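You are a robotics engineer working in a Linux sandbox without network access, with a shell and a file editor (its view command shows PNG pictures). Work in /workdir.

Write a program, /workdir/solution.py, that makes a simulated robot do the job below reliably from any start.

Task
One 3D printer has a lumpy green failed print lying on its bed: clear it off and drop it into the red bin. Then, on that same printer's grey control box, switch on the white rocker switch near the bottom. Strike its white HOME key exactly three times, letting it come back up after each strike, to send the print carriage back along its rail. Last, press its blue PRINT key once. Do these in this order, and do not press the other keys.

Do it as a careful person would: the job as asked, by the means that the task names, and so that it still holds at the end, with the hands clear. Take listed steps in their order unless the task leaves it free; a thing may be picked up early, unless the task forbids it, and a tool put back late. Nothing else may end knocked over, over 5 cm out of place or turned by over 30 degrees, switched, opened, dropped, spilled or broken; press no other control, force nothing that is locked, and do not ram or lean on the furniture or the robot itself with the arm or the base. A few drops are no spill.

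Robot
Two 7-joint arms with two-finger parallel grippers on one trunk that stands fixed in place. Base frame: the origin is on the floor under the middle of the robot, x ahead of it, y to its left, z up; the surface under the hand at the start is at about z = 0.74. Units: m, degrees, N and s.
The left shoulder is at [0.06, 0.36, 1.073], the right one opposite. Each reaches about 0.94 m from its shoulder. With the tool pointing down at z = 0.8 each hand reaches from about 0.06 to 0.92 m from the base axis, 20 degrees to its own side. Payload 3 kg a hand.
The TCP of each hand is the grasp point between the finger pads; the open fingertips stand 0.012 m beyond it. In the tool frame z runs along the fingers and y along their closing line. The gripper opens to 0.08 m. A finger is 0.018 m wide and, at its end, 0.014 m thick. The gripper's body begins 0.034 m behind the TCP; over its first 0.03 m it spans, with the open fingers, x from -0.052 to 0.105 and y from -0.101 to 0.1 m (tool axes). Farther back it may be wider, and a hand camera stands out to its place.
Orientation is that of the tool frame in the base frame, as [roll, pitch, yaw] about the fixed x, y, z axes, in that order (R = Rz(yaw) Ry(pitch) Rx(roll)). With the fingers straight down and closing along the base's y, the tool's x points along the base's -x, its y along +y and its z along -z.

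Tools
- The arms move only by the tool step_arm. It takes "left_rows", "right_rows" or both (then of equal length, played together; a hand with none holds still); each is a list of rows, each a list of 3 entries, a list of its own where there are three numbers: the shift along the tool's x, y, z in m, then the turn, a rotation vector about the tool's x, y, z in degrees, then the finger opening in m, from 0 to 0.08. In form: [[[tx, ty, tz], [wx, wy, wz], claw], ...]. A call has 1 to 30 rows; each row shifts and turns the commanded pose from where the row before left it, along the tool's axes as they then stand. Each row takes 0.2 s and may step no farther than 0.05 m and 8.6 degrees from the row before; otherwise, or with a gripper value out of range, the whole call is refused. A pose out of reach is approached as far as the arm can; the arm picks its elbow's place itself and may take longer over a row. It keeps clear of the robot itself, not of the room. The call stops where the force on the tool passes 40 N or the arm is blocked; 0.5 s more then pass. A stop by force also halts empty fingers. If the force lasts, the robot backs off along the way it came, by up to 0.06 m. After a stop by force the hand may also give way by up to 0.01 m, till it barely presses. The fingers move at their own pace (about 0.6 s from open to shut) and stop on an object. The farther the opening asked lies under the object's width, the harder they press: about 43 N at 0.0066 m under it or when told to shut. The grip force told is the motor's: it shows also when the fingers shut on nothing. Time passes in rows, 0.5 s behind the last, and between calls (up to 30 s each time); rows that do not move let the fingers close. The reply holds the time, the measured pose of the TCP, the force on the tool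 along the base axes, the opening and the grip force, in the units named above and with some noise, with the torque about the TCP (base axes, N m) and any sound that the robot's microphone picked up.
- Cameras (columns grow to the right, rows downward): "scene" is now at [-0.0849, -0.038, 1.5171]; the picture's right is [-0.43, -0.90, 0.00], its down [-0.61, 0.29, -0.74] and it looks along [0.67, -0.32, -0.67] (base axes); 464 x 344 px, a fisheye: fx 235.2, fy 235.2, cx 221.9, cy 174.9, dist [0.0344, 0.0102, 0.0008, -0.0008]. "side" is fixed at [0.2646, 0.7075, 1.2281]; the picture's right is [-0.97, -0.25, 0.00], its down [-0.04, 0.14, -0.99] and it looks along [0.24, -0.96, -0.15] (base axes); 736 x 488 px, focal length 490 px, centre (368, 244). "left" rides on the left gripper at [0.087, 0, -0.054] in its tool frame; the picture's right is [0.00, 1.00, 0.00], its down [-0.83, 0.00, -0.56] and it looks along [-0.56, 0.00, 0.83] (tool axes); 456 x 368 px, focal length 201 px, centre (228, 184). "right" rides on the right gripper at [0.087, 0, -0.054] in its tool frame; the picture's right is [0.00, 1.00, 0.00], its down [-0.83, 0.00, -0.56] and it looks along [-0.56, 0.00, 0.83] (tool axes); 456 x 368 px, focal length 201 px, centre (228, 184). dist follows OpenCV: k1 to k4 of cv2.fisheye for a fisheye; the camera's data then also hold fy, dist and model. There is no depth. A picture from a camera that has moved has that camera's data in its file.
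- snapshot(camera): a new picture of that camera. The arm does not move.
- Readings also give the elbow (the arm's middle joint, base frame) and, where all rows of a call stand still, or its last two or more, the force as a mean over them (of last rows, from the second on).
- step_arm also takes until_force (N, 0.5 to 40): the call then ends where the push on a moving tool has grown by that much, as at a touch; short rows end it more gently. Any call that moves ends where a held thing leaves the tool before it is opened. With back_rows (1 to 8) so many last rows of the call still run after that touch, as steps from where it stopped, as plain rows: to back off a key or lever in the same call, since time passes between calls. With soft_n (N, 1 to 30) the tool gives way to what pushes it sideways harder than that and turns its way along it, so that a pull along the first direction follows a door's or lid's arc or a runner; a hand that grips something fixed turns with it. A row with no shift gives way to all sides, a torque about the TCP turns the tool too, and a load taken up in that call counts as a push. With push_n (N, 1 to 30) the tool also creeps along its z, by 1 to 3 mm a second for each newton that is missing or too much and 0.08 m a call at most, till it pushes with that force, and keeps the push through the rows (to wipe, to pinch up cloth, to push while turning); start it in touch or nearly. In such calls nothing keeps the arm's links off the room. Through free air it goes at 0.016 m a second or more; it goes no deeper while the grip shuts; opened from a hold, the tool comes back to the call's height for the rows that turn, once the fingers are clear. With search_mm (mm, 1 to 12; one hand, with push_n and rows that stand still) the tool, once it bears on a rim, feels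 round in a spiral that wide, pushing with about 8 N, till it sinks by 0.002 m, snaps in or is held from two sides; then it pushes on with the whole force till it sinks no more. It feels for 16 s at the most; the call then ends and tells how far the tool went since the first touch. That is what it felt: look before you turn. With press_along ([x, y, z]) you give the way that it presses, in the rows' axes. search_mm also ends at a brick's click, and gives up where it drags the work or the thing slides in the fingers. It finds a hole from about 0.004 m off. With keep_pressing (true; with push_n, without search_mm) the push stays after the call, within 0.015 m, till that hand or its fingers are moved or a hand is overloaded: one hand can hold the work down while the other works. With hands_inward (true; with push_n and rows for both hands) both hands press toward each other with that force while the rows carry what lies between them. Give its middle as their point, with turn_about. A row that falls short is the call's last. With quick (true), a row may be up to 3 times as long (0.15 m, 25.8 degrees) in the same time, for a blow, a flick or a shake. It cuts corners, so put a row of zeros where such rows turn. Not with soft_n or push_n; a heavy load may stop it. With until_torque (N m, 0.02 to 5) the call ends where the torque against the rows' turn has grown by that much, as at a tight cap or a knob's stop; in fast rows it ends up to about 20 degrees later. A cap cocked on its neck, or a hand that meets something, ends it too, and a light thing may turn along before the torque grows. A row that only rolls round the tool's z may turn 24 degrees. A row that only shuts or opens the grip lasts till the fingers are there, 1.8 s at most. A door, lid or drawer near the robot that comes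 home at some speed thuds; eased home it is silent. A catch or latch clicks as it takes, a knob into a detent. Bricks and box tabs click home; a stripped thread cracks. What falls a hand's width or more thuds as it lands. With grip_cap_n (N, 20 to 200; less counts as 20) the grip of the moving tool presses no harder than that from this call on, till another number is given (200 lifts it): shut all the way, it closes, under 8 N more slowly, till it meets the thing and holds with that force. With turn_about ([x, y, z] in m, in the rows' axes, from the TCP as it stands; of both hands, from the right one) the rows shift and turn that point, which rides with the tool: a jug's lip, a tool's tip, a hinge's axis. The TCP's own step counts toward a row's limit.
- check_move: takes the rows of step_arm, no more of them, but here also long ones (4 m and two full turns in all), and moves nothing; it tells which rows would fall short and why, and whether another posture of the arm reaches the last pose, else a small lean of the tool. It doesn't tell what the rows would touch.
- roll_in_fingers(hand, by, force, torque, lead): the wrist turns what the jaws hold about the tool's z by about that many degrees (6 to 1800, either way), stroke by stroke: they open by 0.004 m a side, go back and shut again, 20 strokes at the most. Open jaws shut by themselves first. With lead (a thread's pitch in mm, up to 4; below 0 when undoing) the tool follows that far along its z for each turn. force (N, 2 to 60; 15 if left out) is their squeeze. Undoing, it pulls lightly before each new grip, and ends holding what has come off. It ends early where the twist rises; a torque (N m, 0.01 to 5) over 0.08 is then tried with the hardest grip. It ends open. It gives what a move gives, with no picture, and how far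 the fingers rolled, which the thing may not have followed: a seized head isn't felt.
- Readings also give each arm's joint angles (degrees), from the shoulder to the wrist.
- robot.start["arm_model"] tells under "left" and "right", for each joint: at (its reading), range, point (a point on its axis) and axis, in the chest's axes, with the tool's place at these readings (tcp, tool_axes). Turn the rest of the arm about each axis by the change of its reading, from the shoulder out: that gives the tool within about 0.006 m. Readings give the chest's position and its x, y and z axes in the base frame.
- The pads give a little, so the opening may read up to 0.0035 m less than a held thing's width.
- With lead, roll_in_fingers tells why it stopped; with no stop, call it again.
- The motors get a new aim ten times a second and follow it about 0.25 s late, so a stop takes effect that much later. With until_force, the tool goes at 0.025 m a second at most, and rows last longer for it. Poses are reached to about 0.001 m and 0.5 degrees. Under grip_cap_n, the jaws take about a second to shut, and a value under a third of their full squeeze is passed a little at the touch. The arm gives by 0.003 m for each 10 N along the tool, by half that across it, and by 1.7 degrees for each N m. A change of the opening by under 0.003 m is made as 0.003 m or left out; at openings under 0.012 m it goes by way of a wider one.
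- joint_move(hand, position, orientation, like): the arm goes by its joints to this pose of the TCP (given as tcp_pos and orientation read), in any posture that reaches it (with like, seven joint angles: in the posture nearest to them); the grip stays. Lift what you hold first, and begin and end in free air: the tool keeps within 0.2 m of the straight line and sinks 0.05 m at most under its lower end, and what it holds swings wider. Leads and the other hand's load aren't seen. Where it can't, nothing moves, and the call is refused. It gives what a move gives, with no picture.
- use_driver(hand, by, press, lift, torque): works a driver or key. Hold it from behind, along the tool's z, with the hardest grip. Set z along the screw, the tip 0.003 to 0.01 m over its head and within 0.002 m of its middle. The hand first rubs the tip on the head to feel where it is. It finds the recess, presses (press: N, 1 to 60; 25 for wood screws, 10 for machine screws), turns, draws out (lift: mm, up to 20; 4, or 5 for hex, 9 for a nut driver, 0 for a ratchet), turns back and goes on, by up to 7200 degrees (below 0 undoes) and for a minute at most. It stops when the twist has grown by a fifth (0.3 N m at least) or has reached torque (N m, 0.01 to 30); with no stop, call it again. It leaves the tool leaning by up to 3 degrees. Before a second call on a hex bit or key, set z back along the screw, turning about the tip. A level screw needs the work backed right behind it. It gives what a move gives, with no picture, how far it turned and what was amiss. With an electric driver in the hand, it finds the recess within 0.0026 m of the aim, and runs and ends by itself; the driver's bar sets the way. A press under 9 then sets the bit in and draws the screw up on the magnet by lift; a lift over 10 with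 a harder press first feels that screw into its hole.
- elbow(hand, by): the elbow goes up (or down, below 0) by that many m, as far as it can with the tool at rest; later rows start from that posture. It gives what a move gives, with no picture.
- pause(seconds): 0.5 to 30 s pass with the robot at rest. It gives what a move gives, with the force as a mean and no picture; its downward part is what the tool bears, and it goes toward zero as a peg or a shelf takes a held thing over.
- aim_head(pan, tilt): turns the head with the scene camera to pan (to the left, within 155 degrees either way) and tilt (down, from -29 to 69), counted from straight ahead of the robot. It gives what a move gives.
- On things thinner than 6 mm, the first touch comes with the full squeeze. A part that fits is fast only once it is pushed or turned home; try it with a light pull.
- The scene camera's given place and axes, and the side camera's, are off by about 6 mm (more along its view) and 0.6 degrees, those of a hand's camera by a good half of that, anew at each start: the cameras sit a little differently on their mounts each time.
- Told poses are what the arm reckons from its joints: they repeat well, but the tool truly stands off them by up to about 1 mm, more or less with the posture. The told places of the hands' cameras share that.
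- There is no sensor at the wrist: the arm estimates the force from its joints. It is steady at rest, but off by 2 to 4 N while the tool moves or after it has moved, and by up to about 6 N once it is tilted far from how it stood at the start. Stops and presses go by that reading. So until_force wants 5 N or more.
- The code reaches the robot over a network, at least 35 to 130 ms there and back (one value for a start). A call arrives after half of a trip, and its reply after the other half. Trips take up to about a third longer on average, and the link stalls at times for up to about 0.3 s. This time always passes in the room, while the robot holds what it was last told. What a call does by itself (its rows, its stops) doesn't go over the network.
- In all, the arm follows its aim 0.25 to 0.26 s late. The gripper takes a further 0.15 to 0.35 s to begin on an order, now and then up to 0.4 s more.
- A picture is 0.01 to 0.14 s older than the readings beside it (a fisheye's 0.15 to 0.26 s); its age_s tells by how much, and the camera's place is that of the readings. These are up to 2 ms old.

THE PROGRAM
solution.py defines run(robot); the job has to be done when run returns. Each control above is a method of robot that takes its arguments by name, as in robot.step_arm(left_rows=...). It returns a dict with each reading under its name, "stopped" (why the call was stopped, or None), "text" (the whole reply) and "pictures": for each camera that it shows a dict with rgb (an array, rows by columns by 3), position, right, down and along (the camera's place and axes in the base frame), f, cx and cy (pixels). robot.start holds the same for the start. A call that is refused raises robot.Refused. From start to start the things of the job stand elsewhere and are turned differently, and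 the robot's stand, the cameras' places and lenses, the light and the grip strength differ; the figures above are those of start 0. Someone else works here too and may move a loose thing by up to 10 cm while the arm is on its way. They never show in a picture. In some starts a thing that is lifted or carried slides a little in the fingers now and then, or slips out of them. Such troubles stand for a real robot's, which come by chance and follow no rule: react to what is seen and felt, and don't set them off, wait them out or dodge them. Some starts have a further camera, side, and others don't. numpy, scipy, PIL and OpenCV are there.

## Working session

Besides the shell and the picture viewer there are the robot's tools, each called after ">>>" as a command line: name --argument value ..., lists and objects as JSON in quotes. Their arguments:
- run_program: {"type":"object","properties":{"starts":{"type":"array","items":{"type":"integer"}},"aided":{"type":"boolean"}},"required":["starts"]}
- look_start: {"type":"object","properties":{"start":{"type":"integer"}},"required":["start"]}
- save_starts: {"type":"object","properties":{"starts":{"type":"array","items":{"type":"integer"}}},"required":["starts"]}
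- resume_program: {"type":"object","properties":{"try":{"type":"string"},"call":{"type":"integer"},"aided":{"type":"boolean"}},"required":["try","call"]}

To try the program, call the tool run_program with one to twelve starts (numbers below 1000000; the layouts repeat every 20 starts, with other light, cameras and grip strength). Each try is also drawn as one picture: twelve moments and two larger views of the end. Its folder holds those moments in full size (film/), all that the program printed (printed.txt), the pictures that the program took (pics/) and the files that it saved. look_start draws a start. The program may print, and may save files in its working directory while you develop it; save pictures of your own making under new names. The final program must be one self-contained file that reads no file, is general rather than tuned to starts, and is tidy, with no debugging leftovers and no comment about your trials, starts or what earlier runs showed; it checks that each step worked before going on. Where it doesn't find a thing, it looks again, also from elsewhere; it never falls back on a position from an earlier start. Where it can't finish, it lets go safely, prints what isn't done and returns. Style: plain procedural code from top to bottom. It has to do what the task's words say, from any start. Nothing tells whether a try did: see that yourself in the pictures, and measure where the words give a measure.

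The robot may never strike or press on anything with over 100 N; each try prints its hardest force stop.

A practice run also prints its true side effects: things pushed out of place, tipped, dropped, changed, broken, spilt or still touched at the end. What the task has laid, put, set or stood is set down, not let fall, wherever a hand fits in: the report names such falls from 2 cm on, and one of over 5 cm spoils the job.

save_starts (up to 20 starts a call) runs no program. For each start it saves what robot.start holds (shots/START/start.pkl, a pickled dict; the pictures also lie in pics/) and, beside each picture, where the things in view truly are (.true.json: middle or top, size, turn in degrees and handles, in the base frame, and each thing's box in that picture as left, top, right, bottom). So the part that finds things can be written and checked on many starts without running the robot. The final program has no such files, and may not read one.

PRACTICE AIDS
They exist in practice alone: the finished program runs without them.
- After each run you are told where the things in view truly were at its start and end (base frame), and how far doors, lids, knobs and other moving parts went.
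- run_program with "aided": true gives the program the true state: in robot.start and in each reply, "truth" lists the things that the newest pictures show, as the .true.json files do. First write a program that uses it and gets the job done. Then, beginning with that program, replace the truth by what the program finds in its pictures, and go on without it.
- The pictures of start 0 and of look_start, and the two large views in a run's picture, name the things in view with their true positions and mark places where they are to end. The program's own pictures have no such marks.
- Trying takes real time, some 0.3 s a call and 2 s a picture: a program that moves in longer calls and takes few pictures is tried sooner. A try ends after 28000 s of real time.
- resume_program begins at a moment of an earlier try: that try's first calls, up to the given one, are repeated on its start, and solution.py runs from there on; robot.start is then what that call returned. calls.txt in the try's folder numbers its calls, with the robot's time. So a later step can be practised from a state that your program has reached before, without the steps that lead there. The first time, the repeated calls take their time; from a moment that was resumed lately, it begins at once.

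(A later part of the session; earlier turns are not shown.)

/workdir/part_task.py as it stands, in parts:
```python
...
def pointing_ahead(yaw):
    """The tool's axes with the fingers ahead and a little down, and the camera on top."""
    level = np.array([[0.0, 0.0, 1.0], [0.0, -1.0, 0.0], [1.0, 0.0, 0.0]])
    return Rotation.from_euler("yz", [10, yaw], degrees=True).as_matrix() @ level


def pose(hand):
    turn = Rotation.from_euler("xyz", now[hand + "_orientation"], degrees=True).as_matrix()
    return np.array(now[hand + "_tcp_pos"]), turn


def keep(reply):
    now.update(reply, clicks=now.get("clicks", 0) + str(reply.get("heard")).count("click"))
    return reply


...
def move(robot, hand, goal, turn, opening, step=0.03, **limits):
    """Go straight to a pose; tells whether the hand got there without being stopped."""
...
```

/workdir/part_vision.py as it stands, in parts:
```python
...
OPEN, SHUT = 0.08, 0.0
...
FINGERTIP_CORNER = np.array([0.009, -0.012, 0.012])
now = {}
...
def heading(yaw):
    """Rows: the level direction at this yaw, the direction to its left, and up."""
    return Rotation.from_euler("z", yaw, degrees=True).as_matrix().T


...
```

>>> resume_program --try "025_start431712" --call 83

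```text
start 431712: the program ran to its end; ended at 126 s after 1 calls; force stops 0; side effects: none; picture: runs/027_start431712/film.png
truly, at the start (base frame, m): failed print middle [0.604, -0.059, 0.848], turned -45.0 degrees; failed bin middle [0.478, 0.048, 0.77], turned -28.0 degrees; near printer power switch middle [0.701, 0.193, 0.875], turned to -7.0 degrees (shut -7.0, open 7.0); near printer home button middle [0.703, 0.189, 1.1], slid to -0.0 (shut 0.0, open 0.003); near printer print button middle [0.703, 0.189, 1.15], slid to -0.0 (shut 0.0, open 0.003); printed knob middle [0.813, 0.233, 1.224], turned -71.0 degrees; near printer load button middle [0.703, 0.189, 1.05], slid to -0.0 (shut 0.0, open 0.003); near printer guide tube middle [0.814, -0.226, 1.101]
truly, at the end (base frame, m): failed print middle [0.463, 0.107, 0.755], turned -78.0 degrees; failed bin middle [0.478, 0.048, 0.77], turned -28.0 degrees; near printer power switch middle [0.701, 0.193, 0.875], turned to 7.0 degrees (shut -7.0, open 7.0); near printer home button middle [0.703, 0.189, 1.1], slid to -0.0 (shut 0.0, open 0.003); near printer print button middle [0.703, 0.189, 1.15], slid to -0.0 (shut 0.0, open 0.003); near printer load button middle [0.703, 0.189, 1.05], slid to -0.0 (shut 0.0, open 0.003); near printer heat button middle [0.703, 0.189, 1.0], slid to -0.0 (shut 0.0, open 0.003); printed knob middle [0.813, 0.233, 1.224], turned -71.0 degrees; near printer print head middle [0.755, 0.026, 0.933], slid to -0.0001 (shut 0.0, open 0.3); near printer cable loom middle [0.91, 0.025, 0.993]; near printer guide tube middle [0.804, -0.122, 1.102]; near printer gantry middle [0.778, -0.117, 0.945], slid to -0.0002 (shut 0.0, open 0.2); build sheet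 middle [0.664, -0.115, 0.835], turned -91.0 degrees; near printer bed middle [0.672, -0.115, 0.825], slid to 0.0123 (shut -0.01, open 0.2); failed print middle [0.42, 0.045, 0.755], turned -21.0 degrees
truly, parts that move: near printer power switch turns from -7 (shut) to 7 (open) degrees: -7 at the start, -7 to 7 on the way, 7 at the end; near printer home button slides from 0 (shut) to 3 (open) mm: -0 at the start, -0 to -0 on the way, -0 at the end; near printer print button slides from 0 (shut) to 3 (open) mm: -0 at the start, -0 to -0 on the way, -0 at the end; near printer load button slides from 0 (shut) to 3 (open) mm: -0 at the start, -0 to -0 on the way, -0 at the end; near printer heat button slides from 0 (shut) to 3 (open) mm: -0 at the start, -0 to -0 on the way, -0 at the end; near printer print head slides from 0 (shut) to 300 (open) mm: -0.1 at the start, -29.2 to -0.1 on the way, -0.1 at the end; near printer gantry slides from 0 (shut) to 200 (open) mm: -0.2 at the start, -5.1 to -0.2 on the way, -0.2 at the end; near printer bed slides from -10 (shut) to 200 (open) mm: 1 at the start, 1 to 189.8 on the way, 12.3 at the end
click, click
clock: 124.2
left_tcp_pos: [0.6772, 0.1796, 1.0945]
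left_orientation: [179.6, -80.3, -10.4]
left_contact_force: [2.1, 2.0, -2.5]
left_wrist_torque: [0.0, -0.23, -0.15]
left_width: 0.0
left_grasp_force: 24.1
left_joint angles: [117.1, -15.7, -99.0, 126.1, -162.4, 32.2, -29.3]
left_elbow: [0.1768, 0.4099, 1.3739]
right_tcp_pos: [0.419, -0.3197, 1.1507]
right_orientation: [-179.8, 0.0, -180.0]
right_contact_force: [0.4, -0.8, 0.1]
right_wrist_torque: [0.11, 0.1, -0.03]
right_width: 0.0798
right_grasp_force: 0.1
right_joint angles: [20.0, -36.7, -10.8, 140.9, -6.9, 75.5, 13.0]
right_elbow: [-0.051, -0.417, 1.3749]
left joints allow a turn about the tool's z of: [180.0, -220.0]
a touch in row 20; it went on from row 30
chest position: [0.0, 0.0, 1.073]
chest axes: [[1.0, 0.0, 0.0], [0.0, 1.0, 0.0], [0.0, 0.0, 1.0]]
head pan, tilt: [-17.2, 65.1]
heard: click, click
None
clock: 125.8
left_tcp_pos: [0.6773, 0.1798, 1.0946]
left_orientation: [179.6, -80.2, -10.4]
left_contact_force: [2.1, 1.5, -2.3]
left_mean force: [2.0, 1.61, -2.28]
left_wrist_torque: [0.01, -0.2, -0.1]
left_width: 0.0
left_grasp_force: 24.4
left_joint angles: [117.1, -15.7, -99.0, 126.0, -162.4, 32.1, -29.3]
left_elbow: [0.1768, 0.4099, 1.3739]
right_tcp_pos: [0.419, -0.3196, 1.1507]
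right_orientation: [-179.8, 0.0, -180.0]
right_contact_force: [0.3, -0.8, 0.1]
right_mean force: [0.35, -0.77, 0.11]
right_wrist_torque: [0.11, 0.09, -0.03]
right_width: 0.0798
right_grasp_force: 0.1
right_joint angles: [20.0, -36.8, -10.8, 140.9, -6.9, 75.5, 13.0]
right_elbow: [-0.051, -0.417, 1.3749]
chest position: [0.0, 0.0, 1.073]
chest axes: [[1.0, 0.0, 0.0], [0.0, 1.0, 0.0], [0.0, 0.0, 1.0]]
head pan,
```

```bash
cd /workdir && cat > exp3.py <<'EOF'

def run(robot):
    keep(robot.start)
    p0,t0=pose("left")
    yaw=-0.6
    inward = heading(yaw)[0]
    point = p0 + t0 @ FINGERTIP_CORNER + 0.010*inward
    print("point", point)
    rng=np.random.default_rng(1)
    for geo,meth,N in (("edge","cont",30),("edge","step",50),("corner","step",30)):
        turn = pointing_ahead(yaw - (10 if geo=="corner" else 0))
        tip = FINGERTIP_CORNER if geo=="corner" else np.array([0.009,0,0.012])
        s="";D=[]
        move(robot,"left",pose("left")[0]-0.012*inward,pose("left")[1],SHUT,0.008)
        for i in range(N):
            pt=point+np.array([rng.uniform(-.0005,.0005),rng.uniform(-.002,.002),rng.uniform(-.002,.002)])
            start = pt - turn @ tip - 0.010*inward
            move(robot,"left",start,turn,SHUT,0.004)
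            b=now["clicks"]
            if meth=="cont":
                rows = [[(turn.T @ inward * step).round(4).tolist(), [0, 0, 0], SHUT] for step in [0.0007] * 29 + [-0.01]]
                keep(robot.step_arm(left_rows=rows, until_force=6, back_rows=1)); s+=str(now["clicks"]-b)
            else:
                move(robot,"left",start+0.007*inward,turn,SHUT,0.002)
                f0=np.array(now["left_contact_force"])@inward
                tr=[]
                for k in range(20):
                    if now["clicks"]>b: break
                    keep(robot.step_arm(left_rows=[[(turn.T @ inward * 0.0006).round(4).tolist(), [0, 0, 0], SHUT]]))
                    d=(pose("left")[0]+pose("left")[1]@tip-point)@inward*1000
                    f=np.array(now["left_contact_force"])@inward-f0
                    tr.append((round(d,1),round(f,1)))
                    if abs(f)>10: break
                c1=now["clicks"]-b
                move(robot,"left",start,turn,SHUT,0.004)
                c2=now["clicks"]-b-c1
                s+=f"{c1}{c2 or ''} "
                D.append(tr[-1][0] if tr else -9)
                if i<3 or c1+c2!=1: print(geo,i,c1,c2,[(float(a),float(b)) for a,b in tr])
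        print(geo,meth,s); print(sorted(float(d) for d in D))
EOF
cat part_vision.py part_task.py exp3.py > solution.py
```

```text
(no output)
```

>>> resume_program --try "025_start431712" --call 82

```text
start 431712: the program ran to its end; ended at 1010 s after 831 calls; force stops 0; side effects: none; picture: runs/028_start431712/film.png
truly, at the start (base frame, m): failed print middle [0.604, -0.059, 0.848], turned -45.0 degrees; failed bin middle [0.478, 0.048, 0.77], turned -28.0 degrees; near printer power switch middle [0.701, 0.193, 0.875], turned to -7.0 degrees (shut -7.0, open 7.0); near printer home button middle [0.703, 0.189, 1.1], slid to -0.0 (shut 0.0, open 0.003); near printer print button middle [0.703, 0.189, 1.15], slid to -0.0 (shut 0.0, open 0.003); printed knob middle [0.813, 0.233, 1.224], turned -71.0 degrees; near printer load button middle [0.703, 0.189, 1.05], slid to -0.0 (shut 0.0, open 0.003); near printer guide tube middle [0.814, -0.226, 1.101]
truly, at the end (base frame, m): failed print middle [0.463, 0.107, 0.755], turned -78.0 degrees; failed bin middle [0.478, 0.048, 0.77], turned -28.0 degrees; near printer power switch middle [0.701, 0.193, 0.875], turned to 7.0 degrees (shut -7.0, open 7.0); near printer home button middle [0.703, 0.189, 1.1], slid to -0.0 (shut 0.0, open 0.003); near printer print button middle [0.703, 0.189, 1.15], slid to -0.0 (shut 0.0, open 0.003); near printer load button middle [0.703, 0.189, 1.05], slid to -0.0 (shut 0.0, open 0.003); near printer heat button middle [0.703, 0.189, 1.0], slid to -0.0 (shut 0.0, open 0.003); printed knob middle [0.813, 0.233, 1.224], turned -71.0 degrees; near printer print head middle [0.756, 0.055, 0.93], slid to -0.0292 (shut 0.0, open 0.3);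 near printer cable loom middle [0.909, 0.036, 0.993]; near printer guide tube middle [0.803, -0.107, 1.105]; near printer gantry middle [0.778, -0.117, 0.941], slid to -0.0036 (shut 0.0, open 0.2); build sheet middle [0.843, -0.117, 0.835], turned -90.0 degrees; near printer bed middle [0.849, -0.117, 0.825], slid to 0.1898 (shut -0.01, open 0.2); failed print middle [0.42, 0.045, 0.755], turned -21.0 degrees
truly, parts that move: near printer power switch turns from -7 (shut) to 7 (open) degrees: -7 at the start, -7 to 7 on the way, 7 at the end; near printer home button slides from 0 (shut) to 3 (open) mm: -0 at the start, -0 to 2.6 on the way, -0 at the end; near printer print button slides from 0 (shut) to 3 (open) mm: -0 at the start, -0 to -0 on the way, -0 at the end; near printer load button slides from 0 (shut) to 3 (open) mm: -0 at the start, -0 to -0 on the way, -0 at the end; near printer heat button slides from 0 (shut) to 3 (open) mm: -0 at the start, -0 to -0 on the way, -0 at the end; near printer print head slides from 0 (shut) to 300 (open) mm: -0.1 at the start, -29.2 to -0.1 on the way, -29.2 at the end; near printer gantry slides from 0 (shut) to 200 (open) mm: -0.2 at the start, -19.8 to -0.2 on the way, -3.6 at the end; near printer bed slides from -10 (shut) to 200 (open) mm: 1 at the start, 0.8 to 189.8 on the way, 189.8 at the end
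point [0.70058522 0.18926737 1.10200488]
edge cont 211111111211211211111111121221
[]
edge 0 1 0 [(-2.5, -0.2), (-1.7, -1.4), (-1.7, -1.2), (-1.3, -1.7), (-0.3, -2.5), (0.2, -2.5)]
edge 1 1 0 [(-3.6, 0.1), (-2.8, 0.3), (-2.9, 0.3), (-1.6, 0.4), (-1.0, -0.7), (-0.3, -0.9), (-0.4, -1.0), (0.3, -1.0)]
edge 2 1 0 [(-2.7, -0.5), (-1.7, -0.5), (-1.7, -0.3), (-0.9, -2.3), (-0.4, -2.7), (0.1, -2.8)]
edge 18 1 1 [(-3.3, 0.1), (-2.1, -0.4), (-1.5, -1.0), (-1.7, -0.7), (-1.1, -1.2), (-0.4, -1.6), (0.6, -1.0)]
edge step 1 1 1 1 1 1 1 1 1 1 1 1 1 1 1 1 1 1 11 1 1 1 1 1 1 1 1 1 1 1 1 1 1 1 1 1 1 1 1 1 1 1 1 1 1 1 1 1 1 1 
[-0.2, -0.1, -0.1, -0.0, -0.0, 0.1, 0.1, 0.1, 0.1, 0.1, 0.1, 0.2, 0.2, 0.2, 0.2, 0.2, 0.2, 0.2, 0.2, 0.2, 0.3, 0.3, 0.3, 0.3, 0.3, 0.3, 0.3, 0.4, 0.4, 0.4, 0.4, 0.4, 0.4, 0.4, 0.4, 0.4, 0.5, 0.5, 0.5, 0.5, 0.5, 0.5, 0.6, 0.6, 0.6, 0.6, 0.6, 0.7, 0.8, 0.9]
corner 0 1 0 [(-2.2, -0.5), (-1.9, -0.4), (-1.7, -0.1), (-1.4, -1.3), (-0.9, -2.0), (-0.2, -2.3), (0.4, -2.3)]
corner 1 1 0 [(-2.5, -0.0), (-1.6, -0.9), (-0.9, -1.3), (0.0, -1.7), (0.4, -1.9)]
corner 2 1 0 [(-2.8, -0.2), (-1.7, -1.6), (-1.2, -3.2), (-0.4, -3.6), (0.1, -4.0), (0.5, -4.1)]
corner step 1 1 1 1 1 1 1 1 1 1 1 1 1 1 1 1 1 1 1 1 1 1 1 1 1 1 1 1 1 1 
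[0.1, 0.1, 0.2, 0.2, 0.2, 0.2, 0.2, 0.2, 0.2, 0.2, 0.2, 0.3, 0.3, 0.4, 0.4, 0.4, 0.4, 0.4, 0.4, 0.5, 0.5, 0.5, 0.5, 0.5, 0.5, 0.8, 0.8, 0.8, 1.0, 1.1]
```

```bash
cd /workdir; cat runs/028_start431712/printed.txt | cut -c1-700
```

```text
point [0.70058522 0.18926737 1.10200488]
edge cont 211111111211211211111111121221
[]
edge 0 1 0 [(-2.5, -0.2), (-1.7, -1.4), (-1.7, -1.2), (-1.3, -1.7), (-0.3, -2.5), (0.2, -2.5)]
edge 1 1 0 [(-3.6, 0.1), (-2.8, 0.3), (-2.9, 0.3), (-1.6, 0.4), (-1.0, -0.7), (-0.3, -0.9), (-0.4, -1.0), (0.3, -1.0)]
edge 2 1 0 [(-2.7, -0.5), (-1.7, -0.5), (-1.7, -0.3), (-0.9, -2.3), (-0.4, -2.7), (0.1, -2.8)]
edge 18 1 1 [(-3.3, 0.1), (-2.1, -0.4), (-1.5, -1.0), (-1.7, -0.7), (-1.1, -1.2), (-0.4, -1.6), (0.6, -1.0)]
edge step 1 1 1 1 1 1 1 1 1 1 1 1 1 1 1 1 1 1 11 1 1 1 1 1 1 1 1 1 1 1 1 1 1 1 1 1 1 1 1 1 1 1 1 1 1 1 1 1 1 1 
[-0.2, -0.1, -0.1, -0.0, -0.0, 0.1, 0.1, 0.1, 0.1, 0.1, 0.1, 0.2, 0.2, 0.2, 0.2, 0.2, 0.2, 0.2, 0.2, 0.2, 0.3, 0.3, 0.3, 0.3, 0.3, 0.3, 0.3, 0.4, 0.4, 0.4, 0.4, 0.4, 0.4, 0.4, 0.4, 0.4, 0.5, 0.5, 0.5, 0.5, 0.5, 0.5, 0.6, 0.6, 0.6, 0.6, 0.6, 0.7, 0.8, 0.9]
corner 0 1 0 [(-2.2, -0.5), (-1.9, -0.4), (-1.7, -0.1), (-1.4, -1.3), (-0.9, -2.0), (-0.2, -2.3), (0.4, -2.3)]
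corner 1 1 0 [(-2.5, -0.0), (-1.6, -0.9), (-0.9, -1.3), (0.0, -1.7), (0.4, -1.9)]
corner 2 1 0 [(-2.8, -0.2), (-1.7, -1.6), (-1.2, -3.2), (-0.4, -3.6), (0.1, -4.0), (0.5, -4.1)]
corner step 1 1 1 1 1 1 1 1 1 1 1 1 1 1 1 1 1 1 1 1 1 1 1 1 1 1 1 1 1 1 
[0.1, 0.1, 0.2, 0.2, 0.2, 0.2, 0.2, 0.2, 0.2, 0.2, 0.2, 0.3, 0.3, 0.4, 0.4, 0.4, 0.4, 0.4, 0.4, 0.5, 0.5, 0.5, 0.5, 0.5, 0.5, 0.8, 0.8, 0.8, 1.0, 1.1]
```

```bash
cd /workdir && for d in runs/024_* runs/025_*; do echo -n "$(awk '/pause/{n++} END{print n}' $d/calls.txt) "; done; echo
cat > exp4.py <<'EOF'

def run(robot):
    keep(robot.start)
    p0,t0=pose("left")
    yaw=-0.6
    inward = heading(yaw)[0]
    point = p0 + t0 @ FINGERTIP_CORNER + 0.010*inward
    rng=np.random.default_rng(2)
    turn = pointing_ahead(yaw); tip=np.array([0.009,0,0.012])
    move(robot,"left",pose("left")[0]-0.012*inward,pose("left")[1],SHUT,0.008)
    res={}
    for i in range(30):
        for depth,step,back in ((0.0012,0.0007,0.01),(0.0026,0.0007,0.01),(0.0047,0.0007,0.01),(0.0026,0.0007,0.001),(0.0026,0.003,0.01)):
            pt=point+np.array([0,rng.uniform(-.002,.002),rng.uniform(-.002,.002)])
            start = pt - turn @ tip - 0.005*inward
            move(robot,"left",start,turn,SHUT,0.006)
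            b=now["clicks"]
            n=round((0.005+depth)/step); nb=max(1,round(0.006/back))
            steps=[(0.005+depth)/n]*n+[0]+[-back]*nb
            rows = [[(turn.T @ inward * s).round(4).tolist(), [0, 0, 0], SHUT] for s in steps]
            keep(robot.step_arm(left_rows=rows))
            k=(depth,step,back); res[k]=res.get(k,"")+str(now["clicks"]-b)
    for k,s in res.items(): print(k,s)
EOF
cat part_vision.py part_task.py exp4.py > solution.py
```

```text
6 6 6 6 6 6 8 6 7 6 6 6 7 6 9 6 6 6 6 8 6 6 6 6 
```

>>> resume_program --try "025_start431712" --call 82

```text
start 431712: the program ran to its end; ended at 714 s after 301 calls; force stops 3, the hardest at 40 N; side effects: none; picture: runs/029_start431712/film.png
truly, at the start (base frame, m): failed print middle [0.604, -0.059, 0.848], turned -45.0 degrees; failed bin middle [0.478, 0.048, 0.77], turned -28.0 degrees; near printer power switch middle [0.701, 0.193, 0.875], turned to -7.0 degrees (shut -7.0, open 7.0); near printer home button middle [0.703, 0.189, 1.1], slid to -0.0 (shut 0.0, open 0.003); near printer print button middle [0.703, 0.189, 1.15], slid to -0.0 (shut 0.0, open 0.003); printed knob middle [0.813, 0.233, 1.224], turned -71.0 degrees; near printer load button middle [0.703, 0.189, 1.05], slid to -0.0 (shut 0.0, open 0.003); near printer guide tube middle [0.814, -0.226, 1.101]
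truly, at the end (base frame, m): failed print middle [0.463, 0.107, 0.755], turned -78.0 degrees; failed bin middle [0.478, 0.048, 0.77], turned -28.0 degrees; near printer power switch middle [0.701, 0.193, 0.875], turned to 7.0 degrees (shut -7.0, open 7.0); near printer home button middle [0.703, 0.189, 1.1], slid to -0.0 (shut 0.0, open 0.003); near printer print button middle [0.703, 0.189, 1.15], slid to -0.0 (shut 0.0, open 0.003); near printer load button middle [0.703, 0.189, 1.05], slid to -0.0 (shut 0.0, open 0.003); near printer heat button middle [0.703, 0.189, 1.0], slid to -0.0 (shut 0.0, open 0.003); printed knob middle [0.813, 0.233, 1.224], turned -71.0 degrees; near printer print head middle [0.756, 0.055, 0.914], slid to -0.0292 (shut 0.0, open 0.3); near printer cable loom middle [0.91, 0.037, 0.983]; near printer guide tube middle [0.803, -0.107, 1.101]; near printer gantry middle [0.778, -0.117, 0.925], slid to -0.0198 (shut 0.0, open 0.2); build sheet middle [0.76, -0.116, 0.835], turned -90.0 degrees; near printer bed middle [0.766, -0.116, 0.825], slid to 0.1061 (shut -0.01, open 0.2)
truly, parts that move: near printer power switch turns from -7 (shut) to 7 (open) degrees: -7 at the start, -7 to 7 on the way, 7 at the end; near printer home button slides from 0 (shut) to 3 (open) mm: -0 at the start, -0 to 0.7 on the way, -0 at the end; near printer print button slides from 0 (shut) to 3 (open) mm: -0 at the start, -0 to -0 on the way, -0 at the end; near printer load button slides from 0 (shut) to 3 (open) mm: -0 at the start, -0 to -0 on the way, -0 at the end; near printer heat button slides from 0 (shut) to 3 (open) mm: -0 at the start, -0 to -0 on the way, -0 at the end; near printer print head slides from 0 (shut) to 300 (open) mm: -0.1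 at the start, -29.2 to -0.1 on the way, -29.2 at the end; near printer gantry slides from 0 (shut) to 200 (open) mm: -0.2 at the start, -19.8 to -0.2 on the way, -19.8 at the end; near printer bed slides from -10 (shut) to 200 (open) mm: 1 at the start, 0.8 to 189.8 on the way, 106.1 at the end
(0.0012, 0.0007, 0.01) 111110101111111110201101111113
(0.0026, 0.0007, 0.01) 111112111111111112111111111111
(0.0047, 0.0007, 0.01) 111111111111111121111111112111
(0.0026, 0.0007, 0.001) 111122111111111111211112111212
(0.0026, 0.003, 0.01) 111111111111112111111111122221
```

```bash
cd /workdir; cat part_vision.py part_task.py > solution.py
```

```text
(no output)
```

```bash
cd /workdir && cmp solution.py v/final_a.py && echo final build in place
```

```text
final build in place
```

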